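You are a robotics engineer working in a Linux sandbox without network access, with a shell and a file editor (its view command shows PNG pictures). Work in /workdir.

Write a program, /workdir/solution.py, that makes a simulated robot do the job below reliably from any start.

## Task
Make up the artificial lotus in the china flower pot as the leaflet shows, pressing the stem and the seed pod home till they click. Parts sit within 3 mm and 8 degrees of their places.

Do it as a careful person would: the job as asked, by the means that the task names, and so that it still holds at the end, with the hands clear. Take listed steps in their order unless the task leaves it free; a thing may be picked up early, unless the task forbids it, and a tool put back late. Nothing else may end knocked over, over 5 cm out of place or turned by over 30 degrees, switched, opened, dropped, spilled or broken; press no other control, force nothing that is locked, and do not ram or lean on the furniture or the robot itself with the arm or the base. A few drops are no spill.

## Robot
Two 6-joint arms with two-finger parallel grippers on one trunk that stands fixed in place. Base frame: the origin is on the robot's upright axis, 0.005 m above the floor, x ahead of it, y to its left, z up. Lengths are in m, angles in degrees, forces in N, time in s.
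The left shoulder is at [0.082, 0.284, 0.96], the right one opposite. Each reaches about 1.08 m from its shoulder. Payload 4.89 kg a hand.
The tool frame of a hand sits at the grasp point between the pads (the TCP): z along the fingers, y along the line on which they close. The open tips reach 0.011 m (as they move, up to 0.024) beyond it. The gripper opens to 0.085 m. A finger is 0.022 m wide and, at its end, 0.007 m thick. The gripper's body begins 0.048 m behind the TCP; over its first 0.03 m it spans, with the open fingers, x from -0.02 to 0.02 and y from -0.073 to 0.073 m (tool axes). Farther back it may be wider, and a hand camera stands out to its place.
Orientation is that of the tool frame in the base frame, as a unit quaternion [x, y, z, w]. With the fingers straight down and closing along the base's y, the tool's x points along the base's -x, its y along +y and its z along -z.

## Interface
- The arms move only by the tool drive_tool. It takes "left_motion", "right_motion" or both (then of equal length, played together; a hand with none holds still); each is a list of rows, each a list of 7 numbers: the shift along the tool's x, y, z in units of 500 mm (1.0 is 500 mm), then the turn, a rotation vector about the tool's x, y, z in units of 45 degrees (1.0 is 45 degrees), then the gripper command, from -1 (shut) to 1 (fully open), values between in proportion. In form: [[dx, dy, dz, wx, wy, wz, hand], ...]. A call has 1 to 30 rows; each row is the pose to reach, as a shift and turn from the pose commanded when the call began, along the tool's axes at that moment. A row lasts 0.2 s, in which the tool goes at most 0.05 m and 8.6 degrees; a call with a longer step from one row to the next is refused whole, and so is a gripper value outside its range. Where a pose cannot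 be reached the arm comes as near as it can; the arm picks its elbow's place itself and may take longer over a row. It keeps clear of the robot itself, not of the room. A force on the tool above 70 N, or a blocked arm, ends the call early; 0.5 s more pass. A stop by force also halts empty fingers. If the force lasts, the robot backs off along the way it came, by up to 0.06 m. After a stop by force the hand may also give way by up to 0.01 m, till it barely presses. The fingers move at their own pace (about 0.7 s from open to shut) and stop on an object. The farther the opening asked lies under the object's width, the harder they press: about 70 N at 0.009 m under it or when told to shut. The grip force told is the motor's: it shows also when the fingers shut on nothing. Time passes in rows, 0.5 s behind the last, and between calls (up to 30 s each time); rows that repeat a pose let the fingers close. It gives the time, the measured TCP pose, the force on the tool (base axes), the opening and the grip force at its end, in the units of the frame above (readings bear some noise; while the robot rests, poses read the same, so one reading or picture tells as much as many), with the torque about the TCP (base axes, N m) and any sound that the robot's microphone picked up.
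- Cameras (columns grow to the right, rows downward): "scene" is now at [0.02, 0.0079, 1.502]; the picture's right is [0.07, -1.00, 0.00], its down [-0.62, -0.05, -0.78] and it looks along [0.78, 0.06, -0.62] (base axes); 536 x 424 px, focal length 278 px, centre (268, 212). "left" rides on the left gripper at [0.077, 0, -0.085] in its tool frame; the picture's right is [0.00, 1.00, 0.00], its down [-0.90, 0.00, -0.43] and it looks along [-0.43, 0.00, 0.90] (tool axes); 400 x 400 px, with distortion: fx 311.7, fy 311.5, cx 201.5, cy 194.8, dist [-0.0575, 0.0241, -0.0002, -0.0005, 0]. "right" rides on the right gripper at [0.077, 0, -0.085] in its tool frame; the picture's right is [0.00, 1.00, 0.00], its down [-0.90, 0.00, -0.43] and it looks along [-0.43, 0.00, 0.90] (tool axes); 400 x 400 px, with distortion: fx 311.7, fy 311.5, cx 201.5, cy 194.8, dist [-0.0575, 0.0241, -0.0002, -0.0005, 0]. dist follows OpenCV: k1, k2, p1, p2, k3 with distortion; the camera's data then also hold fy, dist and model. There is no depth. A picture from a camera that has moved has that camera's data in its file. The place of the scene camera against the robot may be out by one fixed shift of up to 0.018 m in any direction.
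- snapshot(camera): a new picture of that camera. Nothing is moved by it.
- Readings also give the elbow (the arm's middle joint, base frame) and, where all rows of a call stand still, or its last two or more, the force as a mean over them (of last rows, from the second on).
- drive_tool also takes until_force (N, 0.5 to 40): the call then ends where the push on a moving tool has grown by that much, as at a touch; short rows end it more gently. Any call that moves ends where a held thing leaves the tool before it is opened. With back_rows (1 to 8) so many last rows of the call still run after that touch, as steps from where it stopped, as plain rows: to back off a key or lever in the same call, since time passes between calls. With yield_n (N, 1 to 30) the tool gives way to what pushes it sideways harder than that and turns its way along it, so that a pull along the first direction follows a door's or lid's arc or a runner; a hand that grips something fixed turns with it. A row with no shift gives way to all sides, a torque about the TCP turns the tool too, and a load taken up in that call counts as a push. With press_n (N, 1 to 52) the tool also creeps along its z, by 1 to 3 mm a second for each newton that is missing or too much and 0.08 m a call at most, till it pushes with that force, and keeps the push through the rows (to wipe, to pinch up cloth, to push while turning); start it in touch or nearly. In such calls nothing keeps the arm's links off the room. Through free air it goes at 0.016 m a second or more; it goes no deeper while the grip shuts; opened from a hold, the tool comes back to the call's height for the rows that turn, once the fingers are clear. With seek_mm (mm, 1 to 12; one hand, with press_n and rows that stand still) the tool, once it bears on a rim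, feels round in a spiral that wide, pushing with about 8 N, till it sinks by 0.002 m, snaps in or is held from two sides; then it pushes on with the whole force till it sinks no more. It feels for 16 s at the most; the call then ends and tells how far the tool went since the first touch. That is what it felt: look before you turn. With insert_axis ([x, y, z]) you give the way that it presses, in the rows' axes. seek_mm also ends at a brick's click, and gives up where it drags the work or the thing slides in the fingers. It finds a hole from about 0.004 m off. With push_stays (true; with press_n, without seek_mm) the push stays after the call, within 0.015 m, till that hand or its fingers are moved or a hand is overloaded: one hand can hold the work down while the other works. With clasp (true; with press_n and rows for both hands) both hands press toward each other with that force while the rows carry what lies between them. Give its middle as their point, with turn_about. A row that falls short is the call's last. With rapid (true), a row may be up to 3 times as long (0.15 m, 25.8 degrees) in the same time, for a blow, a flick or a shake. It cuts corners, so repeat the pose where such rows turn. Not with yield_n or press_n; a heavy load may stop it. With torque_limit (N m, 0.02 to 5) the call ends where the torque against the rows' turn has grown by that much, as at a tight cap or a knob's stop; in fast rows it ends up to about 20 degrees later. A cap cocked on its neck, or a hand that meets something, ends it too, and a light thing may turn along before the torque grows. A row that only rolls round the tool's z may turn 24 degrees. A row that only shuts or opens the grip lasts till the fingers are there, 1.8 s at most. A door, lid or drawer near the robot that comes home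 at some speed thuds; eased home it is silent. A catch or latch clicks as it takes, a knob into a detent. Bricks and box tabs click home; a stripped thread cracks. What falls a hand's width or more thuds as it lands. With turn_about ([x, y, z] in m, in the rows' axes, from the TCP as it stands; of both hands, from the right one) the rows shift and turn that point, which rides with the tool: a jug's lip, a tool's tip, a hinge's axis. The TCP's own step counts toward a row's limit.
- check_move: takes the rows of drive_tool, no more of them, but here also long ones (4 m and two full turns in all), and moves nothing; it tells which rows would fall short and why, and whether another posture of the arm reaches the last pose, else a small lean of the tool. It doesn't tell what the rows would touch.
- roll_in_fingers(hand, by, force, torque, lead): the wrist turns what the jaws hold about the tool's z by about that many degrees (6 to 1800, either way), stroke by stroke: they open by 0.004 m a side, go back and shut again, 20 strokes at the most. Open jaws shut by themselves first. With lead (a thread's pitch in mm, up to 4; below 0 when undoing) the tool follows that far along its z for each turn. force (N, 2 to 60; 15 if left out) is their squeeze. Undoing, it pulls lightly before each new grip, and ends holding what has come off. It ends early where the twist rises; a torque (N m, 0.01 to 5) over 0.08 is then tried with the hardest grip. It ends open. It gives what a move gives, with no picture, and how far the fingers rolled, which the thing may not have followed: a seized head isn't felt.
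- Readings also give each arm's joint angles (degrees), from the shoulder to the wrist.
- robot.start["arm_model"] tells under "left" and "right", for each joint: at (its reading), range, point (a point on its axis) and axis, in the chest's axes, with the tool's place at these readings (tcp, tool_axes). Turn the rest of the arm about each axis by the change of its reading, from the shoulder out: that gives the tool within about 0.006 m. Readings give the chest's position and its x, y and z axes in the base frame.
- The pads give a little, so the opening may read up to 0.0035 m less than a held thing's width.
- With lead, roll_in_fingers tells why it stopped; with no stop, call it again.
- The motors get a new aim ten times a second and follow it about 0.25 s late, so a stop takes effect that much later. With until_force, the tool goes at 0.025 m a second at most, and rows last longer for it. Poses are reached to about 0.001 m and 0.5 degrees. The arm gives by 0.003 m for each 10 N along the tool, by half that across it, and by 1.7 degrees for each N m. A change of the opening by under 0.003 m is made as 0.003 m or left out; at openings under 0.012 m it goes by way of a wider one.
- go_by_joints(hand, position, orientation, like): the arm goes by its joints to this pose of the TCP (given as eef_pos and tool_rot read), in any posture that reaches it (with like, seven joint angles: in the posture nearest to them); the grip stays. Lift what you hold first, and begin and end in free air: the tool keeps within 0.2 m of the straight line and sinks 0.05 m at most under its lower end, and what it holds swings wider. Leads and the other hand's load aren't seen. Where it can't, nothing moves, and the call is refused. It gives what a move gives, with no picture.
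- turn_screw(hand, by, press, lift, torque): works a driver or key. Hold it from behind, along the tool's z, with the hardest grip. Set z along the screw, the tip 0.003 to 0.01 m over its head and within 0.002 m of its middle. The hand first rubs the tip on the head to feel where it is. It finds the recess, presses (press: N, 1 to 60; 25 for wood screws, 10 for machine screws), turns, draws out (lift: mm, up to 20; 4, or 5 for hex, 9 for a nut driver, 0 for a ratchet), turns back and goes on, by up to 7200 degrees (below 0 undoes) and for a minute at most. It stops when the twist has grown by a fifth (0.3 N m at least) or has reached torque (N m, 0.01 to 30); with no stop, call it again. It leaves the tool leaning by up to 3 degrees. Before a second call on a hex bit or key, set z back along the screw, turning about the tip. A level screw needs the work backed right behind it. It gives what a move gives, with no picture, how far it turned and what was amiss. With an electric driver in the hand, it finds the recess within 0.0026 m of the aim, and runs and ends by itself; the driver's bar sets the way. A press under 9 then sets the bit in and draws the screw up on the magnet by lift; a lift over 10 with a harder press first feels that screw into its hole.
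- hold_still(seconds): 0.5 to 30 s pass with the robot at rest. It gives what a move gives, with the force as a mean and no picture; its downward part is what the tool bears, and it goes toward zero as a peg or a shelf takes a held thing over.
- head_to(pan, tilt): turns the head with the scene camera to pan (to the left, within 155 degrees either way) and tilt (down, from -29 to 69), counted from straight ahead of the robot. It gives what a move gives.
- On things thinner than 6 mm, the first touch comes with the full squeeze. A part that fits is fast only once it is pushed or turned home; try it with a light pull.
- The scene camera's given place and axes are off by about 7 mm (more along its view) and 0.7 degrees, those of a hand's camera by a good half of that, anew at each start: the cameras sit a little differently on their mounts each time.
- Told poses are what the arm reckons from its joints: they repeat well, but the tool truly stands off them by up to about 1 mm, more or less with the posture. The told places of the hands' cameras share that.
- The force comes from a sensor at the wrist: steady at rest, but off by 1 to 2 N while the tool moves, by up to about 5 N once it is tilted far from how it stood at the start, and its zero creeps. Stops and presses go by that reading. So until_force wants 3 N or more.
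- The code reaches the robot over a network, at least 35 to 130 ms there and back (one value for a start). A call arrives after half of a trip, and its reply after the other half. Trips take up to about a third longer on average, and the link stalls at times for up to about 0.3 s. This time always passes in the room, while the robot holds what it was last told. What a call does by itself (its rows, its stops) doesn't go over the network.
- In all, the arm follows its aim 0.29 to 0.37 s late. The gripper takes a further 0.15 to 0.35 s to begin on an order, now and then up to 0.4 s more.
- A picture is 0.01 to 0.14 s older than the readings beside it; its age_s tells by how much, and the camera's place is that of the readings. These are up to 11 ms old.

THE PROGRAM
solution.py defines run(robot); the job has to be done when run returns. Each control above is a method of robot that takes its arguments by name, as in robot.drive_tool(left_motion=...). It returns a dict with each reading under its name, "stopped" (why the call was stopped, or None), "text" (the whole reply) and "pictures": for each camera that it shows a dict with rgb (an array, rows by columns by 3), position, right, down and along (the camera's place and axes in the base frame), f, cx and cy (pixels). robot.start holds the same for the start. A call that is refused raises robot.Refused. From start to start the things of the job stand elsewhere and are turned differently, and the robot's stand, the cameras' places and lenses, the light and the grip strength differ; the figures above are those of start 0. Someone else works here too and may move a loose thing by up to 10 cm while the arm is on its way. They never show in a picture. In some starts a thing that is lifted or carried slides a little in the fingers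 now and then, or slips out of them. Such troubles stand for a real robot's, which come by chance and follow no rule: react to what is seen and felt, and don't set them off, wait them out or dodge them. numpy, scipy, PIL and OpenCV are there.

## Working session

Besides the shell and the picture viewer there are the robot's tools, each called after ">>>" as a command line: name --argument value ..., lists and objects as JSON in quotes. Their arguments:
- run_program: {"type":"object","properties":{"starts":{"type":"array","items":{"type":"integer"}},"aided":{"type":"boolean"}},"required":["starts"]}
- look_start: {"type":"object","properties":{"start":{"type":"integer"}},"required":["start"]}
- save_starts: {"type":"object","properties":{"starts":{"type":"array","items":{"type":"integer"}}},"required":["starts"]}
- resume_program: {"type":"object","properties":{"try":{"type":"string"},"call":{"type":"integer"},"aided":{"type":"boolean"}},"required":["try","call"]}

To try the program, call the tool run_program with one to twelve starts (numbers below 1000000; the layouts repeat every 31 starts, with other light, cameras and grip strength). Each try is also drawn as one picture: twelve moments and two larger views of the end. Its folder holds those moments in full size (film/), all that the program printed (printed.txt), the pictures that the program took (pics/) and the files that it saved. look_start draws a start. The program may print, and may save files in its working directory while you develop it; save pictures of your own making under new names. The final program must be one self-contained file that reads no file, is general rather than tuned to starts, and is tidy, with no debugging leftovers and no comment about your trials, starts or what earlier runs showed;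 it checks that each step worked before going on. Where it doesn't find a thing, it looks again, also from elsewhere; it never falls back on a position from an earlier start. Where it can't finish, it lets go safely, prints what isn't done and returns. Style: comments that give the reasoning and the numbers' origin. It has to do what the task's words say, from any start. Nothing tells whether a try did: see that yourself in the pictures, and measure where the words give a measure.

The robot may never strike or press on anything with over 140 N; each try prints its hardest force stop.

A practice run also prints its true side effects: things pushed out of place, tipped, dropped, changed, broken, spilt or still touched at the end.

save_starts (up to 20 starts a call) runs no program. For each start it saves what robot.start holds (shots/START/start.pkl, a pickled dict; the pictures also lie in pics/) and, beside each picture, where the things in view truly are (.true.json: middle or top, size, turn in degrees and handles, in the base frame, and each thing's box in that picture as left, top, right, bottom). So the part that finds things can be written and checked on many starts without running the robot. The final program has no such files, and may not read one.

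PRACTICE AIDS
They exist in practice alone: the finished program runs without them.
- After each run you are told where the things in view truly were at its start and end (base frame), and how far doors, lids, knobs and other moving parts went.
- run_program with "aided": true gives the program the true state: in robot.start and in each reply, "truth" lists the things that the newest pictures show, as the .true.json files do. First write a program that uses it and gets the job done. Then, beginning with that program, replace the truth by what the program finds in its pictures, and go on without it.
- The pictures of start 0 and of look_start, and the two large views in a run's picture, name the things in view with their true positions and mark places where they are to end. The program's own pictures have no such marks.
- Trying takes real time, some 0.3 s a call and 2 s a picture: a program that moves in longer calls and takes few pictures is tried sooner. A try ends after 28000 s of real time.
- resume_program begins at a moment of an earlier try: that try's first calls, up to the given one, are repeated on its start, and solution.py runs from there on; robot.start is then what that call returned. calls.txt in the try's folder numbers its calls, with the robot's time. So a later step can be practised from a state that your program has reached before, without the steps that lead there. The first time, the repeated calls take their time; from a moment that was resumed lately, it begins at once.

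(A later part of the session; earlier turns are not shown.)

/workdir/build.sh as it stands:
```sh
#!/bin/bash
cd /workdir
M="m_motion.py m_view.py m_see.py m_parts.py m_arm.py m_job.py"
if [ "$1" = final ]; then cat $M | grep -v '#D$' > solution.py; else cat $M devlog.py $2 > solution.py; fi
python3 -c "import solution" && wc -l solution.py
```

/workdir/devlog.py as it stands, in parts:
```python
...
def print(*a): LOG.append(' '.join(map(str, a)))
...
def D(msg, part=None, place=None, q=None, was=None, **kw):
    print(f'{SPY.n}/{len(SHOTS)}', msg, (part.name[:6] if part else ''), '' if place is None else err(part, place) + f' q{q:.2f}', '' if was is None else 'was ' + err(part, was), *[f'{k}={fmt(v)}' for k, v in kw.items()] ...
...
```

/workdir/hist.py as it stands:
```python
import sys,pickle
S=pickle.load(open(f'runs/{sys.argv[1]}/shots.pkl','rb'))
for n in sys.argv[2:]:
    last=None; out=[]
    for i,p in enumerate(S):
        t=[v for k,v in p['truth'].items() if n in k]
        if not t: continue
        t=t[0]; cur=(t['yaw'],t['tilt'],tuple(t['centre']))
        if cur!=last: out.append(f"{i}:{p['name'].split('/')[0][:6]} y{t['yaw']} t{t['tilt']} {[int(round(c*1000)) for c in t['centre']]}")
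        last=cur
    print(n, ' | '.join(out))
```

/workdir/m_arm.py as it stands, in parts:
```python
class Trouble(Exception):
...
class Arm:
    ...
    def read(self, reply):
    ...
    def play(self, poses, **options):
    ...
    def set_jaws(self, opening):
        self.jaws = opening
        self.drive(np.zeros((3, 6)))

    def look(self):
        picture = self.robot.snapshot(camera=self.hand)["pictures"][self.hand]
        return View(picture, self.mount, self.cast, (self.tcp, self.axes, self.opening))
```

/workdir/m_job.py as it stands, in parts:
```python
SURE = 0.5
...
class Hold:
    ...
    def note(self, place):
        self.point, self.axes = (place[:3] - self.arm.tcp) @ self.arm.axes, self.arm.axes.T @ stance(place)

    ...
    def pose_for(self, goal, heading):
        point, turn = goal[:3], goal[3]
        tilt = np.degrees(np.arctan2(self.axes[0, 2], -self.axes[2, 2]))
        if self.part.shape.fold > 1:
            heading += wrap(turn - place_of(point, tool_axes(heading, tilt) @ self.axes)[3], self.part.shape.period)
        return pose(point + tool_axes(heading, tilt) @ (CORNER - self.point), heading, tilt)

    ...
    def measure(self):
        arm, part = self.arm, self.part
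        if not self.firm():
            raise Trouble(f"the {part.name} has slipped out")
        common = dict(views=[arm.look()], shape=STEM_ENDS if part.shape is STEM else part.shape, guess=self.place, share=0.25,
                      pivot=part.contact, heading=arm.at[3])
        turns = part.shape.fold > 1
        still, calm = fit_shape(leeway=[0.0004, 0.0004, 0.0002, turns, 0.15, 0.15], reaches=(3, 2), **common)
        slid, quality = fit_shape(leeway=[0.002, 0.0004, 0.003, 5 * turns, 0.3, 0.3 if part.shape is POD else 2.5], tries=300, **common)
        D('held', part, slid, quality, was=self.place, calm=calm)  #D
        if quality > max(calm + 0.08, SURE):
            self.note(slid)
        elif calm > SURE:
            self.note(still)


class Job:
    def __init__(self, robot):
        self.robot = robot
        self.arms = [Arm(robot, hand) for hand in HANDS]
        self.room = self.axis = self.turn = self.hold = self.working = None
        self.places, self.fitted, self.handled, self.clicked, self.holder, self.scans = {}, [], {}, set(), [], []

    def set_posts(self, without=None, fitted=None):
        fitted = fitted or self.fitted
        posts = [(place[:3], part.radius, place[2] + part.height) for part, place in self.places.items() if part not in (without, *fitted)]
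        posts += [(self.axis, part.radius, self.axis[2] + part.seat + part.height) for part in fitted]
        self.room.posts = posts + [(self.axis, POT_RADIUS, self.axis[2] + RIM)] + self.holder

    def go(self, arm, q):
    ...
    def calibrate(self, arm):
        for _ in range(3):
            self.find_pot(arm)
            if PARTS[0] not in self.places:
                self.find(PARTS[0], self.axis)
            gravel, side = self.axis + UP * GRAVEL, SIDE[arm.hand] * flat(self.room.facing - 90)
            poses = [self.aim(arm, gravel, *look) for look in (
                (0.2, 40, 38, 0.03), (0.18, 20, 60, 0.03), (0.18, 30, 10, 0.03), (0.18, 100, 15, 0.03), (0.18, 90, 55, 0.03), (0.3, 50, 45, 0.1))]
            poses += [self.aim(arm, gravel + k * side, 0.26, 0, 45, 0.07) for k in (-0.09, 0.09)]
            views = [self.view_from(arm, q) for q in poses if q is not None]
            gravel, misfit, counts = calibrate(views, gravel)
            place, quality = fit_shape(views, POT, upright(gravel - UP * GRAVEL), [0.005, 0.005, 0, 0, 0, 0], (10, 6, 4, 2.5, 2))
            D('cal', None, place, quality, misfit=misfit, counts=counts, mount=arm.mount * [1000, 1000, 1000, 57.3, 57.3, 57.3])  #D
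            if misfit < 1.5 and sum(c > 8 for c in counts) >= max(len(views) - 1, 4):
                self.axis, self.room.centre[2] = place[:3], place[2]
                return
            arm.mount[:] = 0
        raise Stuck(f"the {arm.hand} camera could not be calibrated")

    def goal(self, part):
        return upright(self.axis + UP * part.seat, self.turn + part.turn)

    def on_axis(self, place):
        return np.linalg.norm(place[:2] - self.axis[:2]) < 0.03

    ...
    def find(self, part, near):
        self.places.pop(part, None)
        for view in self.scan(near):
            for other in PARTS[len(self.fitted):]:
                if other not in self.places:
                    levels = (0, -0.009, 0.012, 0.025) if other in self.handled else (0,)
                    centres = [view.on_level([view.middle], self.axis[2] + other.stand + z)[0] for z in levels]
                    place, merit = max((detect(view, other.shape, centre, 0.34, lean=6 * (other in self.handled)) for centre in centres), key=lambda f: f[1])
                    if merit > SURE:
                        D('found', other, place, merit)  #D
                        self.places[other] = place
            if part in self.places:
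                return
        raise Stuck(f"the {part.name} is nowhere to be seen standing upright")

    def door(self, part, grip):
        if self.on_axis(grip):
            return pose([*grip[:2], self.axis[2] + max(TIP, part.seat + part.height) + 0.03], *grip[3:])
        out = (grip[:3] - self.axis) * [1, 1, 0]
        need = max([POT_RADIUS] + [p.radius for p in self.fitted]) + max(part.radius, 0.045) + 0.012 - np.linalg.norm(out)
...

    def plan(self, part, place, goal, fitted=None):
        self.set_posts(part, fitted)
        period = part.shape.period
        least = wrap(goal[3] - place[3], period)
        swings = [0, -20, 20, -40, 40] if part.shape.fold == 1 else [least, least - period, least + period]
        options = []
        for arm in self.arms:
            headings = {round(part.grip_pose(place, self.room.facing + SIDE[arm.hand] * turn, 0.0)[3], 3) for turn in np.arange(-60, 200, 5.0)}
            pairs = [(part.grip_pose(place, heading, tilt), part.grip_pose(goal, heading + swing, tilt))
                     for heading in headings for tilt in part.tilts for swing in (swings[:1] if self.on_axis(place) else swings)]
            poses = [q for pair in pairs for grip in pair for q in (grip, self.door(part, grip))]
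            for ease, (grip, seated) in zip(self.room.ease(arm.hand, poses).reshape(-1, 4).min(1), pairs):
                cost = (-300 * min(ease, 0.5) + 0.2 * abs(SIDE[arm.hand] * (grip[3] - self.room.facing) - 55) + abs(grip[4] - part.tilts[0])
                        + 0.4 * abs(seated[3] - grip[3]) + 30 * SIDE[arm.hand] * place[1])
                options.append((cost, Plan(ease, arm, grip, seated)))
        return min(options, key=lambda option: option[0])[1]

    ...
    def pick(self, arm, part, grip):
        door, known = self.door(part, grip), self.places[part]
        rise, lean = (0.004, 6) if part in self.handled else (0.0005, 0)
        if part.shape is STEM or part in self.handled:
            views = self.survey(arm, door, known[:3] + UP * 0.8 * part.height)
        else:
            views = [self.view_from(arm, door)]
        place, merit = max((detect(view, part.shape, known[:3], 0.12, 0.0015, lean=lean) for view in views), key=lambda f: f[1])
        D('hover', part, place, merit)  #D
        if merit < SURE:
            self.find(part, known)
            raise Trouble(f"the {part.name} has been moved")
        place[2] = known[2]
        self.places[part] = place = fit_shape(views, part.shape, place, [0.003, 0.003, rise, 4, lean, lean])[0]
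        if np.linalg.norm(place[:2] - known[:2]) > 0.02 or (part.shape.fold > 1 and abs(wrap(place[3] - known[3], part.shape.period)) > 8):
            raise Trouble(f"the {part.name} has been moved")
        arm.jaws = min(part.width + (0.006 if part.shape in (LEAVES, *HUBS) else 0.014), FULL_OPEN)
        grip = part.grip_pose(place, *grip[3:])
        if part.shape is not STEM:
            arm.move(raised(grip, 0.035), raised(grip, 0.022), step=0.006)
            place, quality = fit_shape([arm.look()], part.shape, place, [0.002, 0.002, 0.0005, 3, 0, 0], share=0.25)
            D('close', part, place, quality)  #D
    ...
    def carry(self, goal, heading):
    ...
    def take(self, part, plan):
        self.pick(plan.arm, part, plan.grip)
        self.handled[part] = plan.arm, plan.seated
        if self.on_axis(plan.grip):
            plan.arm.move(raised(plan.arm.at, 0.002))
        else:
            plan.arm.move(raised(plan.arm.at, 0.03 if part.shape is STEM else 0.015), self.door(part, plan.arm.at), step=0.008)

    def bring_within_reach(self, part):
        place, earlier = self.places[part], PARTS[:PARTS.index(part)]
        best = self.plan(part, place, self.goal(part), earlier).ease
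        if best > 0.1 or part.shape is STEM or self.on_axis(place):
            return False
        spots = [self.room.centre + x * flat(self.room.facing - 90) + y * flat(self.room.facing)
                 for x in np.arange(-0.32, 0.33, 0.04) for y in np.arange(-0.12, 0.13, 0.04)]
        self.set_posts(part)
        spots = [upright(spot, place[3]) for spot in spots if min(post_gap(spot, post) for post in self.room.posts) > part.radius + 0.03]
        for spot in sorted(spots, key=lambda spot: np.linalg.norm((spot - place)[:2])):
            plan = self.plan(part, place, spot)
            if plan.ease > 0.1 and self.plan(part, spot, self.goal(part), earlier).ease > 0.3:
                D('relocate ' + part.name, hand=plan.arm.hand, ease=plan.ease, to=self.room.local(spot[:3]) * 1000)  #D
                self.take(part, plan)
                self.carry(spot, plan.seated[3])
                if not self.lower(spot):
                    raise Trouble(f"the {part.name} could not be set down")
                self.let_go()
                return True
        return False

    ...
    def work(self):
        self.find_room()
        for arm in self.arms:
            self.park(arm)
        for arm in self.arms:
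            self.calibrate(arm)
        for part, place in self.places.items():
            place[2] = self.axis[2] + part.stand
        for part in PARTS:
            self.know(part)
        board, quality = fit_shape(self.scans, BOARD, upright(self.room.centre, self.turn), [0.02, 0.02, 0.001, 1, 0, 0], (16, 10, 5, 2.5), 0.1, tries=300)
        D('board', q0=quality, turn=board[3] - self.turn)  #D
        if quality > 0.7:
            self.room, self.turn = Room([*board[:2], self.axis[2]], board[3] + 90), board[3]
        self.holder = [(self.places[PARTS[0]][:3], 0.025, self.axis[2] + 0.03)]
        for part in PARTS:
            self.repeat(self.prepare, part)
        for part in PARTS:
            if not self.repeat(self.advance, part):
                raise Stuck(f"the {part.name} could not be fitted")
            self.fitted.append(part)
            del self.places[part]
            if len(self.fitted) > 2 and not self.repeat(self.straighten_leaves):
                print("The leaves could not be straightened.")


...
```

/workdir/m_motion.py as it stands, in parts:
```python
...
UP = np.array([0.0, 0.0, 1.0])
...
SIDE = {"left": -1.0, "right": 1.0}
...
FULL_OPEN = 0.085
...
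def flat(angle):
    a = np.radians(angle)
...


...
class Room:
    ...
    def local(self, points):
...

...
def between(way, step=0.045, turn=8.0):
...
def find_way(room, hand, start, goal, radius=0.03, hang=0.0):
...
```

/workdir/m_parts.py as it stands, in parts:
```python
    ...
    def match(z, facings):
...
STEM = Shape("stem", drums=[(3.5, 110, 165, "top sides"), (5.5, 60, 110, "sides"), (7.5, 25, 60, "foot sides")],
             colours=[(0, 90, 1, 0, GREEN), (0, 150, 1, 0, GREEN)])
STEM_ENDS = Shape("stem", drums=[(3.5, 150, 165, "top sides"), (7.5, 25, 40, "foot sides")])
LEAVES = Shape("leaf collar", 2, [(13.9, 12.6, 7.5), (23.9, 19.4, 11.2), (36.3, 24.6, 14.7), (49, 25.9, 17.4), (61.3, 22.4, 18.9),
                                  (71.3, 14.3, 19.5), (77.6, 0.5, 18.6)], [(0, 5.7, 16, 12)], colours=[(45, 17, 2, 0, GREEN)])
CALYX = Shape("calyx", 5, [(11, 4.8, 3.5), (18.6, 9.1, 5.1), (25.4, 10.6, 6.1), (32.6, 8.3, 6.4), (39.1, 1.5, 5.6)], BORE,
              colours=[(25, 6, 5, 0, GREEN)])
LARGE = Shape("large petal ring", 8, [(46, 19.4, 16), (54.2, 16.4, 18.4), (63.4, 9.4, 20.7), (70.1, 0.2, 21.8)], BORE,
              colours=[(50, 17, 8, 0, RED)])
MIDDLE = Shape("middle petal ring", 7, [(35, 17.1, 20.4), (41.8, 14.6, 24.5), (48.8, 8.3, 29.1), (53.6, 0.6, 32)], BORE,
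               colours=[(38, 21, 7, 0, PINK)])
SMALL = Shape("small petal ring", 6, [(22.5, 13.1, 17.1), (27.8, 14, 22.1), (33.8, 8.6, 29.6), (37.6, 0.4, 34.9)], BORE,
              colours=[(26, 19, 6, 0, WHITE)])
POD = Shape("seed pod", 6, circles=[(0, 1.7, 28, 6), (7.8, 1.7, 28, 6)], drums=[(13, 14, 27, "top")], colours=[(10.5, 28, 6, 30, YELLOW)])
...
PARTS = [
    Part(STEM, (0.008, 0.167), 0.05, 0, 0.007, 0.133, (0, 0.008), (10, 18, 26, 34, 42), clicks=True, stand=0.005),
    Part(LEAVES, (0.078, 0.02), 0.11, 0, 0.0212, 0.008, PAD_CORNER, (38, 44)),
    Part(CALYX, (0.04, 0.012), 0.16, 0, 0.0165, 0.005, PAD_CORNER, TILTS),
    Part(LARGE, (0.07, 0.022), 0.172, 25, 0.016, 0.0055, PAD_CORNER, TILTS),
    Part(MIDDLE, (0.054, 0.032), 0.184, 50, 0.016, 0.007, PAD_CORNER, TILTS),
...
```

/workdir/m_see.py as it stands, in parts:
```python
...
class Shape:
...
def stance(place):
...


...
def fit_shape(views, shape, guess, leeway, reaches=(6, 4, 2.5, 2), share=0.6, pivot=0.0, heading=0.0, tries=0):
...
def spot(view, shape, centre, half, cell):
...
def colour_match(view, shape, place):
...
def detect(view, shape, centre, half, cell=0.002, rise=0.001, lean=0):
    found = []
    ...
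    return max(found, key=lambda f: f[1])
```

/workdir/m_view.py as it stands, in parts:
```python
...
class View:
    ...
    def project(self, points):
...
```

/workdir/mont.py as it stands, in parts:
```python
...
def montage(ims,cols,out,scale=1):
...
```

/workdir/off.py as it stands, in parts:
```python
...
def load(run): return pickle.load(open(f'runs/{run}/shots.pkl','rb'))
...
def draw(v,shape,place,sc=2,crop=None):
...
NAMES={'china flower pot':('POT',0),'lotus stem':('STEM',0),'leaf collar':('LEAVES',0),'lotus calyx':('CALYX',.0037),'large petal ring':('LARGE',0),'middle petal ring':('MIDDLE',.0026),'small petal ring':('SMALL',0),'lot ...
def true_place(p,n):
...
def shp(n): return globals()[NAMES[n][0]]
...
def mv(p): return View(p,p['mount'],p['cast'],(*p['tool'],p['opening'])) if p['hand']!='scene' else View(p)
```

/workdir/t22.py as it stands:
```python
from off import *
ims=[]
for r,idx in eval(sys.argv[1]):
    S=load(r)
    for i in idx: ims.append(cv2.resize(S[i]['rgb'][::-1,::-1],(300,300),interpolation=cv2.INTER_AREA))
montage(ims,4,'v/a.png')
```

```bash
cd /workdir && cat > t24.py <<'E'
from off import *
import time
def detect2(view, shape, centre, half, cell=0.002, tries=150):
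    found=[]
    for guess in spot(view, shape, centre, half, cell):
        place=guess
        for k in (1,.5):
            place, quality = fit_shape([view], shape, place, np.array([0.004, 0.004, 0.006, 10, 12, 12])*k, tries=tries, pivot=shape.points[:,2].mean())
        found.append((place, quality * colour_match(view, shape, place)))
    return max(found, key=lambda f: f[1])
for r in ('026_start0','026_start20','026_start23'):
    S=load(r); z0=S[20]['truth']['china flower pot']['foot_top_z'][0]; cnt={}
    for i,p in enumerate(S):
        if p['hand']=='scene' or i<22: continue
        for n in list(NAMES)[2:7]:
            t=p['truth'][n]
            if t['tilt']<5 or t['tilt']>60 or t['n']!=i: continue
            v=mv(p); c=np.array(t['centre']); px=v.project(c)
            if not(40<px[0]<360 and 40<px[1]<300): continue
            key=(n,t['tilt']); cnt[key]=cnt.get(key,0)+1
            if cnt[key]>3: continue
            g=np.array([c[0]+.03,c[1]-.02,z0]); o=[]
            for f in (lambda:max((detect(v,shp(n),g+UP*z,.12,lean=6) for z in (0,-.009,.012,.025)),key=lambda f:f[1]),lambda:detect2(v,shp(n),g,.12)):
                t0=time.time(); pl,q=f(); o.append(f"q{q:.2f} d{np.linalg.norm(pl[:2]-c[:2])*1000:.0f} z{(pl[2]-z0)*1000:.0f} l{np.hypot(*pl[4:]):.0f} {time.time()-t0:.1f}s")
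            print(r[9:],i,n[:7],'t',t['tilt'],f'D{np.linalg.norm(v.position-c):.2f}',' | '.join(o))
E
python3 t24.py
```

```text
0 37 leaf co t 6 D0.20 q1.00 d1 z-9 l7 0.8s | q1.00 d1 z-9 l7 1.5s
0 38 leaf co t 6 D0.18 q1.00 d1 z-9 l6 0.8s | q1.00 d1 z-9 l6 1.7s
0 39 leaf co t 6 D0.21 q0.95 d1 z-8 l6 0.8s | q0.94 d1 z-9 l6 1.8s
0 53 lotus c t 20 D0.20 q0.92 d3 z7 l19 0.5s | q0.96 d3 z7 l20 1.7s
0 58 large p t 11 D0.22 q0.94 d2 z2 l11 0.6s | q0.94 d2 z2 l11 1.8s
0 58 middle  t 28 D0.19 q0.33 d73 z11 l5 0.7s | q0.77 d6 z4 l28 1.9s
0 59 large p t 11 D0.41 q0.92 d3 z5 l11 0.6s | q0.91 d2 z3 l11 1.9s
0 59 middle  t 28 D0.38 q0.45 d66 z27 l7 0.7s | q0.40 d80 z6 l15 2.1s
0 67 large p t 11 D0.44 q0.68 d2 z1 l10 0.7s | q0.70 d2 z2 l10 1.8s
0 67 middle  t 28 D0.45 q0.38 d65 z-7 l7 0.6s | q0.61 d8 z-2 l28 1.8s
0 71 lotus c t 20 D0.40 q0.90 d4 z10 l18 0.6s | q0.91 d3 z7 l20 1.6s
20 28 leaf co t 8 D0.20 q0.93 d1 z1 l8 0.8s | q0.93 d1 z1 l8 1.6s
20 29 leaf co t 8 D0.21 q0.95 d1 z1 l7 0.8s | q0.96 d1 z1 l7 1.5s
20 30 leaf co t 8 D0.19 q0.98 d1 z1 l7 0.8s | q0.98 d1 z1 l8 1.7s
20 40 leaf co t 14 D0.20 q0.97 d3 z-7 l15 0.8s | q1.00 d3 z-7 l16 1.5s
20 51 large p t 11 D0.21 q0.94 d3 z2 l10 0.6s | q0.96 d3 z2 l10 1.8s
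20 52 large p t 11 D0.22 q0.97 d3 z2 l10 0.6s | q0.99 d3 z2 l10 1.7s
20 52 middle  t 28 D0.20 q0.62 d6 z5 l28 0.7s | q0.71 d6 z5 l28 1.9s
20 53 large p t 11 D0.41 q0.87 d3 z3 l11 0.6s | q0.88 d3 z2 l10 1.6s
20 53 middle  t 28 D0.38 q0.38 d62 z26 l11 0.7s | q0.40 d72 z8 l16 1.9s
20 54 middle  t 28 D0.41 q0.56 d5 z1 l23 0.7s | q0.64 d5 z3 l27 1.9s
20 56 leaf co t 14 D0.42 q0.91 d2 z-8 l13 0.8s | q0.95 d4 z-4 l15 1.4s
20 58 leaf co t 14 D0.51 q0.92 d3 z-9 l14 0.7s | q0.95 d4 z-5 l15 1.4s
23 40 lotus c t 13 D0.21 q0.97 d1 z3 l13 0.6s | q0.98 d1 z4 l13 1.7s
23 44 large p t 12 D0.20 q0.98 d1 z1 l12 0.6s | q0.99 d1 z1 l12 1.9s
23 45 large p t 12 D0.21 q0.97 d1 z1 l11 0.6s | q0.98 d1 z1 l11 1.9s
23 45 middle  t 28 D0.19 q0.74 d4 z3 l28 0.7s | q0.82 d5 z3 l28 1.9s
23 46 lotus c t 13 D0.49 q0.31 d10 z0 l3 0.6s | q0.37 d10 z1 l3 1.9s
23 46 large p t 12 D0.41 q0.95 d1 z-1 l11 0.6s | q0.95 d1 z-0 l11 1.8s
23 46 middle  t 28 D0.37 q0.38 d93 z-1 l12 0.7s | q0.45 d89 z8 l10 2.1s
23 47 lotus c t 13 D0.40 q0.66 d0 z0 l12 0.6s | q0.66 d0 z1 l14 1.7s
23 48 middle  t 28 D0.44 q0.48 d89 z1 l1 0.6s | q0.43 d89 z4 l9 1.9s
```

```bash
cd /workdir && cat runs/02[2-5]_*/log.txt | python3 -c "
import sys,re,collections,numpy as np
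R=collections.defaultdict(list)
for l in sys.stdin:
    m=re.match(r'\S+ (hover|close|found|CHECK|held|axis by|leaves) (\w+).*? q(-?[\d.]+)',l)
    if m: R[m[1]+' '+m[2]].append(float(m[3]))
for k in sorted(R): print(k,len(R[k]),np.sort(R[k])[:4],end=' | ')
"; grep -h ' down ' runs/025_*/log.txt | awk '{split($3,a,"="); if (a[2]>3) printf "%s ", a[2]}'
```

```text
CHECK calyx 20 [0.64 0.67 0.7  0.7 ] | CHECK large 20 [0.8  0.83 0.84 0.84] | CHECK leaf 23 [0.14 0.16 0.77 0.79] | CHECK middle 20 [0.86 0.88 0.88 0.88] | CHECK seed 39 [0.75 0.77 0.8  0.89] | CHECK small 20 [0.7  0.71 0.73 0.73] | CHECK stem 20 [0.76 0.77 0.81 0.81] | axis by calyx 22 [0.61 0.64 0.67 0.67] | axis by large 20 [0.75 0.84 0.84 0.85] | axis by leaf 23 [0.14 0.15 0.25 0.73] | axis by middle 20 [0.83 0.85 0.86 0.87] | axis by pot 42 [0.78 0.82 0.83 0.83] | axis by small 22 [0.69 0.7  0.71 0.72] | axis by tip 126 [0.22 0.28 0.4  0.41] | close calyx 20 [0.98 1.   1.   1.  ] | close large 21 [0.11 0.97 0.98 0.98] | close leaf 23 [0.72 0.97 0.97 0.97] | close middle 20 [0.98 0.98 0.98 0.98] | close seed 24 [0.   0.86 0.91 0.93] | close small 20 [0.81 0.84 0.84 0.84] | found calyx 20 [0.74 0.85 0.94 0.94] | found large 20 [0.59 0.59 0.63 0.68] | found leaf 22 [0.77 0.8  0.8  0.85] | found middle 20 [0.53 0.71 0.89 0.9 ] | found seed 20 [0.77 0.85 0.85 0.96] | found small 20 [0.53 0.55 0.59 0.64] | found stem 20 [0.75 0.83 0.83 0.84] | held calyx 20 [0.64 0.64 0.67 0.69] | held large 20 [0.8  0.83 0.86 0.86] | held leaf 26 [0.26 0.26 0.27 0.3 ] | held middle 20 [0.74 0.76 0.83 0.84] | held seed 26 [0.82 0.83 0.84 0.85] | held small 21 [0.44 0.49 0.62 0.65] | held stem 20 [0.78 0.8  0.8  0.8 ] | hover calyx 20 [1. 1. 1. 1.] | hover large 22 [0.92 0.94 0.99 0.99] | hover leaf 23 [0.83 0.94 0.96 0.96] | hover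 middle 20 [0.99 1.   1.   1.  ] | hover seed 25 [0.89 0.95 0.96 1.  ] | hover small 20 [0.84 0.85 0.85 0.86] | hover stem 20 [0.82 0.83 0.83 0.83] | leaves leaf 87 [0.29 0.31 0.42 0.44] | 10.38 12.02 11.99 4.82 49.25 19.29 5.29 50.13 
```

```bash
cd /workdir && grep -HE 'held (leaf|small).*q0\.[0-4]' runs/02[2-5]_*/log.txt | cut -c6-170; grep -h -B2 -A3 -E 'down +h=(1[0-9])' runs/025_*/log.txt | cut -c1-140 | grep -v scene
```

```text
022_start26/log.txt:115/41 held leaf c [-0.2 0.6 3.2 -28.1 -0.1 0.0] t1 q0.30 was [-1.9 1.5 0.8 -22.5 0.0 0.3] t1 calm=0.13
022_start26/log.txt:129/42 held leaf c [-3.0 2.4 -3.6 -27.6 1.4 2.1] t1 q0.26 was [-2.1 1.3 0.6 -22.5 0.1 -0.0] t1 calm=0.21
022_start26/log.txt:136/43 held leaf c [-2.1 1.4 2.6 -17.3 -1.2 -2.5] t1 q0.26 was [-1.6 1.2 0.5 -22.4 0.0 -0.1] t1 calm=0.24
022_start26/log.txt:144/44 held leaf c [-1.5 1.0 -2.4 -18.7 0.1 0.3] t0 q0.27 was [-1.6 1.0 0.4 -23.5 0.2 0.3] t0 calm=0.19
025_start31/log.txt:273/88 held small  [0.3 0.1 3.2 0.3 -1.1 0.8] t7 q0.44 was [1.8 0.6 2.9 0.8 -0.2 0.3] t7 calm=0.33
025_start31/log.txt:281/89 held small  [0.4 -0.5 3.3 -0.0 -1.2 0.9] t7 q0.49 was [2.1 -0.3 3.1 0.8 -0.1 0.3] t7 calm=0.28
300/99 held seed p [-0.8 0.5 1.7 1.1 0.3 0.1] t4 q0.88 was [-0.6 -0.1 3.7 -1.9 0.3 0.2] t4 calm=0.84
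304/99 down    h=10.38
306/100 held seed p [-0.7 0.7 1.0 0.7 0.2 -0.1] t4 q0.92 was [-1.0 -0.2 2.8 -0.4 0.3 -0.1] t4 calm=0.88
312/100 down    h=12.02
314/101 held seed p [-1.0 0.0 0.6 0.8 0.1 0.1] t4 q0.90 was [-1.7 -0.9 2.3 0.6 0.2 0.1] t4 calm=0.90
320/101 down    h=11.99
322/102 held seed p [-0.7 0.8 1.5 0.9 -0.3 0.2] t4 q0.90 was [-1.2 0.5 3.1 0.8 -0.3 0.3] t4 calm=0.88
328/102 down    h=4.82
334/104 CHECK seed p [0.3 0.1 -1.1 0.3 0.0 0.0] t0 q0.99  off=[0.4 0.4 1.5] turn=-1.54
--
273/88 held small  [0.3 0.1 3.2 0.3 -1.1 0.8] t7 q0.44 was [1.8 0.6 2.9 0.8 -0.2 0.3] t7 calm=0.33
279/88 down    h=19.29
281/89 held small  [0.4 -0.5 3.3 -0.0 -1.2 0.9] t7 q0.49 was [2.1 -0.3 3.1 0.8 -0.1 0.3] t7 calm=0.28
288/89 down    h=5.29
296/92 CHECK small  [0.6 0.2 -0.8 0.1 0.0 0.0] t0 q0.73  off=[-0.1 -0.3 -0.5] turn=-0.64
```

```bash
cd /workdir && cat > t25.py <<'E'
from off import *
import time
for r,i,n,dt in (('022_start26',40,'leaf collar',-22),('022_start26',41,'leaf collar',-22),('022_start26',42,'leaf collar',-22),('025_start31',87,'small petal ring',0),('025_start31',88,'small petal ring',0)):
    p=load(r)[i]; v=mv(p); t=true_place(p,n); part=[q for q in PARTS if q.shape is shp(n)][0]; ax=p['tool'][1]
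    g=t+[.0015,.001,.002,dt,0,0]; h=np.degrees(np.arctan2(ax[1,1],ax[0,1]))+90
    t0=time.time(); pl,q=fit_shape([v],part.shape,g,[0.003,0.0005,0.004,15,2,6],share=.25,pivot=part.contact,heading=h,tries=600)
    print(p['name'],(pl-t)*[1000,1000,1000,1,1,1],round(q,2),p['truth'][n]['tilt'],round(time.time()-t0,1))
E
python3 t25.py
```

```text
measure/lower [ 1.08  0.45 -0.97  0.08  0.12 -4.51] 0.83 1 0.4
measure/lower [ 0.44  0.03 -0.39  0.07  0.09 -3.07] 0.74 1 0.4
measure/lower [ 0.83  0.05 -0.94  0.2   0.03 -3.67] 0.75 1 0.4
measure/lower [-1.25  0.56  4.35  0.24  0.03  5.08] 0.73 7 0.5
measure/lower [-1.22 -0.27  4.66  0.21 -0.23  5.48] 0.72 7 0.5
```

```bash
cd /workdir && python3 - <<'E'
s=open('m_job.py').read()
old=s[s.index("        common = dict(views=[arm.look()]"):s.index("class Job:")]
new='''        view, shape = arm.look(), STEM_ENDS if part.shape is STEM else part.shape
        turns, tips = part.shape.fold > 1, 0.1 if part.shape is POD else 1.0
        known, bar = self.place, SURE
        for leeway, search in (([0.0004, 0.0004, 0.0002, turns, 0.15, 0.15], dict(reaches=(3, 2))),
                               ([0.002, 0.0004, 0.003, 5 * turns, 0.3, 2.5 * tips], dict(tries=300)),
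                               ([0.003, 0.0004, 0.004, 15 * turns, 1.0 * tips, 4.5 * tips], dict(tries=600))):
            place, quality = fit_shape([view], shape, known, leeway, share=0.25, pivot=part.contact, heading=arm.at[3], **search)
            if quality > bar:
                self.note(place)
                bar = quality + 0.08
        D('held', part, self.place, bar - 0.08, was=known)  #D


'''
s=s.replace(old,new)
s=s.replace("""        self.places, self.fitted, self.handled, self.clicked, self.holder, self.scans = {}, [], {}, set(), [], []
""","""        self.places, self.fitted, self.handled, self.clicked, self.stands, self.scans = {}, [], {}, set(), [], []
        self.astray = set()
""")
s=s.replace("+ self.holder\n","+ self.stands\n")
s=s.replace("""        self.holder = [(self.places[PARTS[0]][:3], 0.025, self.axis[2] + 0.03)]
""","")
s=s.replace("""        self.handled[part] = plan.arm, plan.seated
""","""        if part not in self.handled:
            radius, height = (0.025, 0.03) if part.shape is STEM else (0.003, 0.012)
            self.stands.append((self.places[part][:3], radius, self.axis[2] + height))
        self.handled[part] = plan.arm, plan.seated
        self.astray.add(part)
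""")
s=s.replace("if other in self.handled else (0,)","if other in self.astray else (0,)").replace("lean=6 * (other in self.handled)","lean=6 * (other in self.astray)")
s=s.replace("(0.004, 6) if part in self.handled else","(0.004, 6) if part in self.astray else").replace("if part.shape is STEM or part in self.handled:","if part.shape is STEM or part in self.astray:")
s=s.replace("""        D('hover', part, place, merit)  #D
        if merit < SURE:
""","""        D('hover', part, place, merit)  #D
        if merit < 0.75 and part not in self.astray:
            self.astray.add(part)
            raise Trouble(f"the {part.name} does not stand as it did")
        if merit < SURE:
""")
s=s.replace("""        if best > 0.1 or part.shape is STEM or self.on_axis(place):""","""        if (best > 0.1 and np.hypot(*place[4:]) < 4) or part.shape is STEM or self.on_axis(place):""")
s=s.replace("""                        + 0.4 * abs(seated[3] - grip[3]) + 30 * SIDE[arm.hand] * place[1])""","""                        + 0.4 * abs(seated[3] - grip[3]) + 30 * SIDE[arm.hand] * place[1] + 3 * abs(place[4:] @ flat(grip[3])[:2]))""")
s=s.replace("bring_within_reach","set_out")
s=s.replace("""            for _ in range(3):
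                self.carry(self.goal(part), plan.seated[3])""","""            for _ in range(2):
                self.carry(self.goal(part), plan.seated[3])""")
open('m_job.py','w').write(s)
E
cat > ex10.py <<'E'
# drop each ring once on its way
DROPPED = set()
_carry = Job.carry
def _c(s, goal, heading):
    part, arm = s.hold.part, s.hold.arm
    if part.shape in WHICH and part not in DROPPED:
        DROPPED.add(part)
        rng = np.random.default_rng(int(s.axis[0] * 1e5) + PARTS.index(part)); s.set_posts(part)
        way = between([arm.at, *find_way(s.room, arm.hand, arm.at, s.door(part, s.hold.pose_for(goal, heading)), part.radius + .01, part.hang)], .03)
        k = rng.integers(0, len(way) - 3)
        if k: arm.play(way[:k])
        j = arm.jaws; arm.jaws = min(part.width + .01, FULL_OPEN); arm.play(way[k:k + 2]); arm.set_jaws(j)
        raise Trouble(f'test drop {part.name[:5]} {(s.room.local(way[k, :3]) * 100).round().astype(int)}')
    _carry(s, goal, heading)
Job.carry = _c
WHICH = (LEAVES, CALYX, LARGE, MIDDLE, SMALL, POD)
E
./build.sh dev ex10.py
```

```text
1277 solution.py
```

>>> run_program --starts '[0,20,23]' --aided true

```text
start 0: the program ran to its end; ended at 585 s after 419 calls; force stops 0; side effects: none; picture: runs/027_start0/film.png
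truly, at the start (base frame, m): china flower pot middle [0.729, 0.148, 0.777], turned -81.0 degrees; leaf collar middle [0.634, 0.407, 0.749], turned -73.0 degrees; lotus calyx middle [0.817, 0.269, 0.745], turned -81.0 degrees; large petal ring middle [0.832, -0.099, 0.75], turned -81.0 degrees; middle petal ring middle [0.698, -0.011, 0.755], turned -81.0 degrees; small petal ring middle [0.854, 0.056, 0.756], turned -81.0 degrees; lotus stem middle [0.785, 0.379, 0.828], turned -81.0 degrees; lotus seed pod middle [0.65, 0.268, 0.753], turned -81.0 degrees; dark grey work board middle [0.749, 0.151, 0.75], turned -81.0 degrees
truly, at the end (base frame, m): china flower pot middle [0.728, 0.148, 0.777], turned -82.0 degrees; leaf collar middle [0.728, 0.148, 0.859], turned -89.0 degrees; lotus calyx middle [0.728, 0.145, 0.905], turned -81.0 degrees; large petal ring middle [0.808, -0.02, 0.755], turned 141.0 degrees; middle petal ring middle [0.703, -0.014, 0.757], turned -102.0 degrees; small petal ring middle [0.859, 0.038, 0.758], turned -99.0 degrees; lotus stem middle [0.728, 0.148, 0.873], turned -81.0 degrees; lotus seed pod middle [0.65, 0.268, 0.753], turned -81.0 degrees
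END stem:0.0/1 leaf :0.0/-7 calyx:0.9/1 large:254.8/18 middl:264.8/-19 small:278.7/28 seed :252.5/1 NOTES ['heard: thud', '113 test drop leaf  [-22  -7  13]', 'moved leaf collar 0.053 @39', '190 test drop calyx [-11   8  10]', '269 test drop large [ 8  0 25]', 'moved large petal ring 0.083 @86', '298 the large petal ring has been moved', '313 the large petal ring has been moved', '328 the large petal ring has been moved', '343 the large petal ring has been moved', '358 the large petal ring has been moved', '373 the large petal ring has been moved', '388 the large petal ring has been moved', '403 the large petal ring has been moved', '418 the large petal ring has been moved', '418 the large petal ring could not be fitted']

start 20: the program ran to its end; ended at 637 s after 458 calls; force stops 0; side effects: none; picture: runs/027_start20/film.png
truly, at the start (base frame, m): china flower pot middle [0.794, 0.104, 0.777], turned -90.0 degrees; leaf collar middle [0.738, 0.374, 0.75], turned -82.0 degrees; lotus calyx middle [0.899, 0.211, 0.746], turned -90.0 degrees; large petal ring middle [0.871, -0.237, 0.751], turned -19.0 degrees; middle petal ring middle [0.74, -0.049, 0.756], turned -90.0 degrees; small petal ring middle [0.905, -0.006, 0.757], turned -90.0 degrees; lotus stem middle [0.883, 0.324, 0.828], turned -90.0 degrees; lotus seed pod middle [0.734, 0.234, 0.754], turned -90.0 degrees
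truly, at the end (base frame, m): china flower pot middle [0.794, 0.104, 0.777], turned -90.0 degrees; leaf collar middle [0.794, 0.104, 0.86], turned -86.0 degrees; lotus calyx middle [0.898, 0.178, 0.746], turned -28.0 degrees; large petal ring middle [0.871, -0.237, 0.751], turned -19.0 degrees; middle petal ring middle [0.74, -0.049, 0.756], turned -90.0 degrees; small petal ring middle [0.905, -0.006, 0.757], turned -90.0 degrees; lotus stem middle [0.794, 0.104, 0.874], turned -90.0 degrees
END stem:0.0/0 leaf :0.0/4 calyx:203.3/-10 large:389.6/1 middl:243.7/1 small:250.7/-15 seed :260.2/24 NOTES ['heard: thud', '109 test drop leaf  [-17  -6  20]', 'moved leaf collar 0.114 @38', 'moved lotus seed pod 0.019 @38', 'heard: thud', '210 test drop calyx [-7  5 25]', 'moved lotus calyx 0.037 @64', '247 the jaws missed the calyx', '271 the jaws missed the calyx', '295 the jaws missed the calyx', '322 the jaws missed the calyx', '349 the jaws missed the calyx', '376 the jaws missed the calyx', '403 the jaws missed the calyx', '430 the jaws missed the calyx', '457 the jaws missed the calyx', '457 the calyx could not be fitted']

start 23: the program ran to its end; ended at 895 s after 608 calls; force stops 0; side effects: none; picture: runs/027_start23/film.png
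truly, at the start (base frame, m): china flower pot middle [0.735, -0.069, 0.79], turned -102.0 degrees; leaf collar middle [0.739, 0.206, 0.762], turned -94.0 degrees; lotus calyx middle [0.861, 0.013, 0.759], turned -102.0 degrees; large petal ring middle [0.733, -0.414, 0.764], turned -84.0 degrees; middle petal ring middle [0.649, -0.206, 0.769], turned -102.0 degrees; small petal ring middle [0.819, -0.2, 0.77], turned -102.0 degrees; lotus stem middle [0.87, 0.127, 0.841], turned -102.0 degrees; lotus seed pod middle [0.704, 0.071, 0.767], turned -102.0 degrees; dark grey work board middle [0.755, -0.073, 0.763], turned -102.0 degrees
truly, at the end (base frame, m): china flower pot middle [0.735, -0.069, 0.79], turned -102.0 degrees; leaf collar middle [0.735, -0.069, 0.872], turned -103.0 degrees; large petal ring middle [0.735, -0.069, 0.936], turned -77.0 degrees; middle petal ring middle [0.735, -0.072, 0.953], turned -103.0 degrees; small petal ring middle [0.736, -0.069, 0.966], turned -88.0 degrees; lotus stem middle [0.735, -0.069, 0.886], turned -102.0 degrees; lotus seed pod middle [0.655, 0.019, 0.771], turned -8.0 degrees
END stem:0.0/0 leaf :0.0/-1 calyx:1.0/-1 large:1.0/0 middl:1.2/0 small:1.4/-1 seed :244.0/-26 NOTES ['heard: thud', '106 test drop leaf  [-8 -4 25]', 'moved leaf collar 0.259 @39', '181 test drop calyx [-11   9   7]', 'heard: thud', '254 test drop large [23  3 18]', 'heard: thud', '367 test drop middl [15 -8 12]', 'moved middle petal ring 0.022 @119', 'heard: thud', '477 test drop small [11  9 15]', 'moved lotus seed pod 0.071 @174', '538 the seed pod has been moved', '545 the seed pod does not stand as it did', '607 the seed pod is nowhere to be seen stand']
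```

```bash
cd /workdir && grep -A9 '^27[0-9]/.*CHECK large' runs/027_start0/log.txt | cut -c1-140; echo; grep -A7 '^21[0-9]/.*CHECK calyx' runs/027_start20/log.txt | cut -c1-140;  awk '$1>=236 && $1<=247' runs/027_start20/forces.txt | cut -c1-100; echo; grep -A12 'plan seed' runs/027_start23/log.txt | cut -c1-140 | head -16;  awk '$1>=530 && $1<=540' runs/027_start23/forces.txt | cut -c1-100; python3 hist.py 027_start23 pod; python3 t22.py "[('027_start0',[92,93,94,95]),('027_start20',[70,71,72,73]),('027_start23',[172,173,174,180])]"
```

```text
277/89 CHECK large  [-81.6 167.8 173.5 -20.5 0.0 0.0] t176 q0.10  off=[-0.9 0.3 -0.8] turn=-3.13
283/91 found large  [-0.6 1.9 -9.3 0.3 3.3 0.8] t176 q0.68 
283/91 plan large petal ring    hand=right ease=0.73 turn=60.00 tilt=38.00 swing=-17.69
289/94 axis by calyx  [-0.8 0.2 0.0 0.0 0.0 0.0] t0 q0.77 
289/94 axis by tip  [-0.7 -0.6 0.2 0.0 0.0 0.0] t0 q0.76 
296/98 hover large  [-1.2 0.2 -6.7 0.7 0.4 2.3] t176 q0.39 
298/99 found large  [-1.3 1.1 -6.9 0.4 1.8 1.3] t176 q0.65 
Trying again: the large petal ring has been moved.
298/99 plan large petal ring    hand=right ease=0.72 turn=60.00 tilt=38.00 swing=-17.77
304/102 axis by calyx  [-0.5 0.3 -0.0 0.0 0.0 0.0] t0 q0.76 

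218/67 CHECK calyx [-96.6 -71.9 160.5 12.1 0.0 0.0] t180 q0.17  off=[-1.0 0.2 -0.4] turn=-0.18
220/68 found calyx [0.1 0.3 0.4 0.1 0.6 -0.3] t180 q0.93 
220/68 plan calyx    hand=left ease=0.90 turn=80.00 tilt=38.00 swing=12.16
226/71 axis by leaf collar  [0.3 0.2 -0.6 0.0 0.0 0.0] t0 q0.82 
226/71 axis by tip  [0.2 0.0 -0.6 0.0 0.0 0.0] t0 q0.83 
233/75 hover calyx [0.1 0.1 0.6 0.0 0.3 0.0] t180 q1.00 
235/76 close calyx [0.0 0.2 0.2 0.0 -0.1 0.0] t180 q0.92 
245/76 grip calyx [0.0 0.2 0.2 0.0 -0.1 0.0] t180 q0.00  o=15.30 sq=35.20 off=[-0.5 0.5 5.4]
236 take/pick/move at=[889.5 176.8 754.4] f=[1.6 0.8 0.3] m=[-8.0 16.0 -14.0] o=22.8 
237 pick/settle/move at=[889.6 176.7 754.5] f=[2.2 0.6 0.2] m=[-6.0 23.0 -19.0] o=22.8 
238 pick/settle/move at=[889.6 175.7 755.6] f=[1.6 0.8 -0.1] m=[-13.0 16.0 -16.0] o=22.8 
239 pick/settle/move at=[889.5 176.5 754.5] f=[1.5 1.4 -0.3] m=[-22.0 16.0 -16.0] o=22.8 
240 take/pick/feel_down at=[889.7 176.4 749.6] f=[0.7 0.9 0.8] m=[-15.0 14.0 -13.0] o=22.8 STOP
241 take/pick/feel_down at=[889.4 176.3 749.3] f=[1.0 1.1 0.9] m=[-17.0 17.0 -16.0] o=22.8 STOP
242 fit/take/pick/set_jaws at=[889.4 176.6 750.4] f=[0.7 1.2 2.7] m=[-12.0 13.0 -13.0] o=17.1 
243 take/pick/feel_down at=[889.2 176.6 750.3] f=[0.6 0.5 0.5] m=[-11.0 10.0 -12.0] o=16.8 STOP
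244 take/pick/move at=[889.1 176.6 749.8] f=[-1.3 0.7 5.1] m=[-17.0 18.0 -11.0] o=17.1 
245 fit/take/pick/set_jaws at=[889.3 176.9 750.3] f=[-0.8 0.3 6.2] m=[-12.0 22.0 -13.0] o=15.3 
246 fit/take/pick/set_jaws at=[889.3 177.0 750.4] f=[1.4 0.6 0.1] m=[-7.0 14.0 -15.0] o=24.0 
247 take/pick/move at=[902.2 185.6 784.1] f=[0.7 0.9 -0.4] m=[-15.0 5.0 -10.0] o=24.0 

527/170 plan seed pod    hand=left ease=0.58 turn=115.00 tilt=12.00 swing=1.36
532/172 axis by small petal ring  [1.2 0.3 -0.7 0.0 0.0 0.0] t0 q0.77 
532/172 axis by tip  [1.8 -0.3 0.2 0.0 0.0 0.0] t0 q0.50 
535/174 hover seed p [0.9 0.4 -0.4 -0.5 0.0 0.0] t0 q1.00 
537/175 close seed p [49.9 52.4 4.6 25.4 0.0 0.0] t130 q0.02 
Trying again: the seed pod has been moved.
538/175 plan seed pod    hand=left ease=0.50 turn=115.00 tilt=12.00 swing=0.33
542/177 axis by small petal ring  [1.0 0.1 -0.6 0.0 0.0 0.0] t0 q0.75 
542/177 axis by tip  [1.7 -0.7 0.5 0.0 0.0 0.0] t0 q0.43 
545/179 hover seed p [-1.6 -3.5 4.4 -4.9 0.0 0.0] t130 q0.27 
Trying again: the seed pod does not stand as it did.
545/179 plan seed pod    hand=left ease=0.50 turn=115.00 tilt=12.00 swing=0.33
549/181 axis by small petal ring  [1.0 0.2 -0.7 0.0 0.0 0.0] t0 q0.74 
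549/181 axis by tip  [1.9 -0.6 0.0 0.0 0.0 0.0] t0 q0.47 
554/184 hover seed p [-2.1 -4.2 0.2 -6.8 -0.5 0.1] t130 q0.27 
Stopped: the seed pod is nowhere to be seen standing upright. Not fitted: seed pod.
531 view_from/go/move at=[739.0 -62.8 1018.6] f=[-0.3 1.4 -0.1] m=[-20.0 -4.0 2.0] o=85.3 
534 view_from/go/move at=[702.3 77.8 816.6] f=[-0.1 1.1 0.9] m=[-15.0 -4.0 4.0] o=85.3 
536 take/pick/move at=[709.0 76.8 786.9] f=[-0.1 1.0 0.2] m=[-15.0 -3.0 3.0] o=40.5 
538 take/pick/move at=[702.3 77.7 815.5] f=[0.0 1.1 -0.2] m=[-16.0 -1.0 1.0] o=40.5 
539 survey/go/move at=[711.6 20.4 1018.7] f=[0.0 1.1 0.1] m=[-17.0 2.0 2.0] o=30.4 
pod 0:view_f y-102.0 t0 [704, 71, 767] | 174:pick y-8.0 t130 [655, 19, 771]
```

View /workdir/v/a.png

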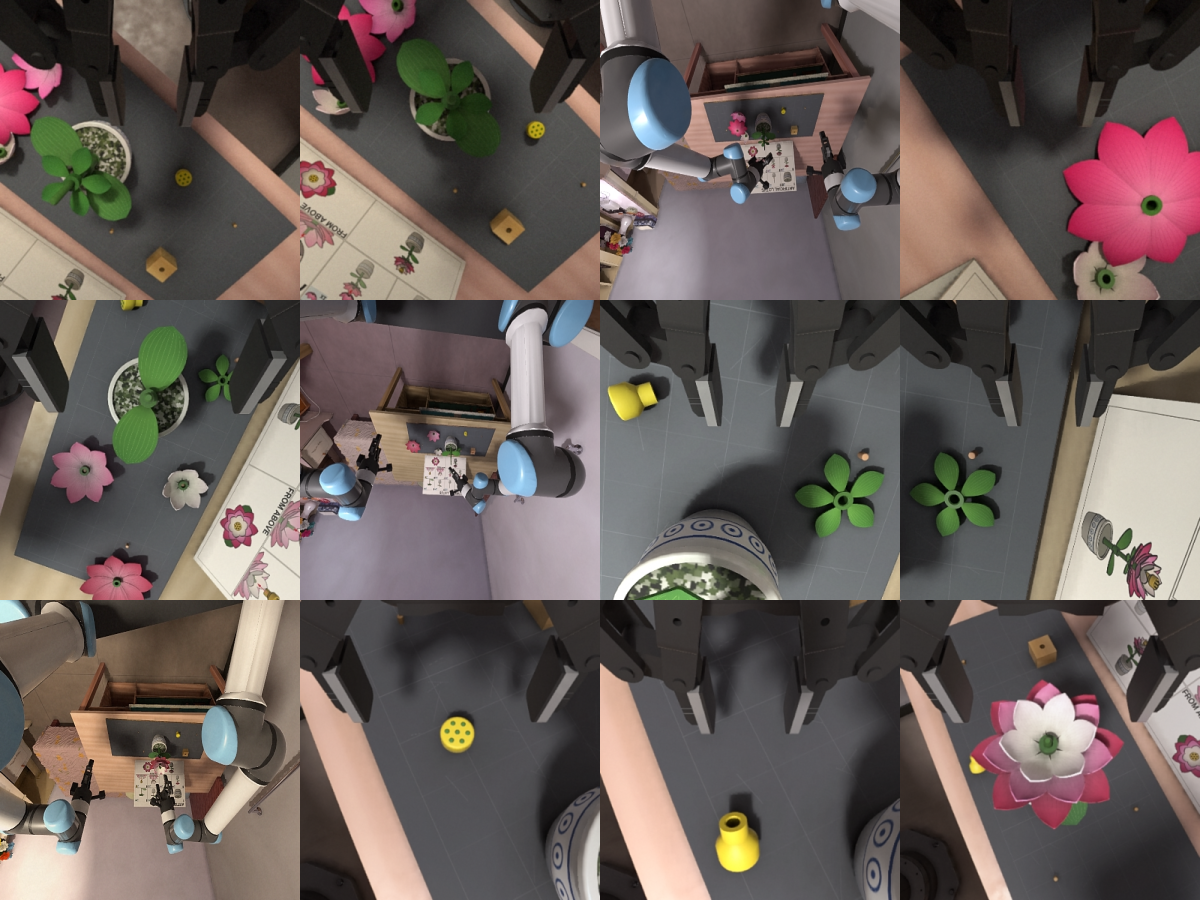

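```bash
cd /workdir
cat > t26.py <<'E'
from off import *
SH=Shape('p',circles=[(0,7,0,16),(0,3.75,0,10)],drums=[(7,0,9,'sides'),(13,18,27,'sides top')])
ims=[]
for r,idx in (('027_start23',[174,178,182,183]),('027_start20',[72])):
    S=load(r)
    for i in idx:
        p=S[i]; v=mv(p); t=p['truth']['lotus seed pod']; c=np.array(t['centre']); z0=t['foot_top_z'][0]; print(t['tilt'],t['foot_top_z'],t.get('size'))
        F=[]
        for a in range(0,360,30):
            pl=np.array([0,0,0,0,*(130*flat(a+90.))[:2]]); pl[:3]=[*c[:2],z0+.0165]-stance(pl)[:,2]*.014
            F.append(fit_shape([v],SH,pl,[.003,.003,.001,15,3,3],tries=30,pivot=.018))
        pl,q=max(F,key=lambda f:f[1]); print(i,(pl[:3]-[*c[:2],z0])*1000,np.hypot(*pl[4:]),np.degrees(np.arctan2(pl[5],pl[4])),q)
        ims.append(draw(v,SH,pl,2.5,48))
montage(ims,5,'v/a.png')
E
python3 t26.py
```

```text
130 [0.748, 0.793] [0.026, 0.026, 0.028]
174 [ 3.96  9.29 26.14] 130.25459287088708 -30.480820419130872 0.38770863765585367
130 [0.748, 0.793] [0.026, 0.026, 0.028]
178 [ 6.34  9.66 26.83] 134.9258997987015 -32.689017306545466 0.43813773981356835
130 [0.748, 0.793] [0.026, 0.026, 0.028]
182 [ 5.94  8.34 26.68] 133.85896809133664 1.4119610543238892 0.34440057302105515
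130 [0.748, 0.793] [0.026, 0.026, 0.028]
183 [ 4.35  9.44 25.83] 129.33211892015595 -29.41714810908128 0.4066204583677912
73 [0.732, 0.772] [0.026, 0.026, 0.028]
72 [-15.92  -4.73  23.56] 121.3745093136995 118.14580492848373 0.5774687971439572
```

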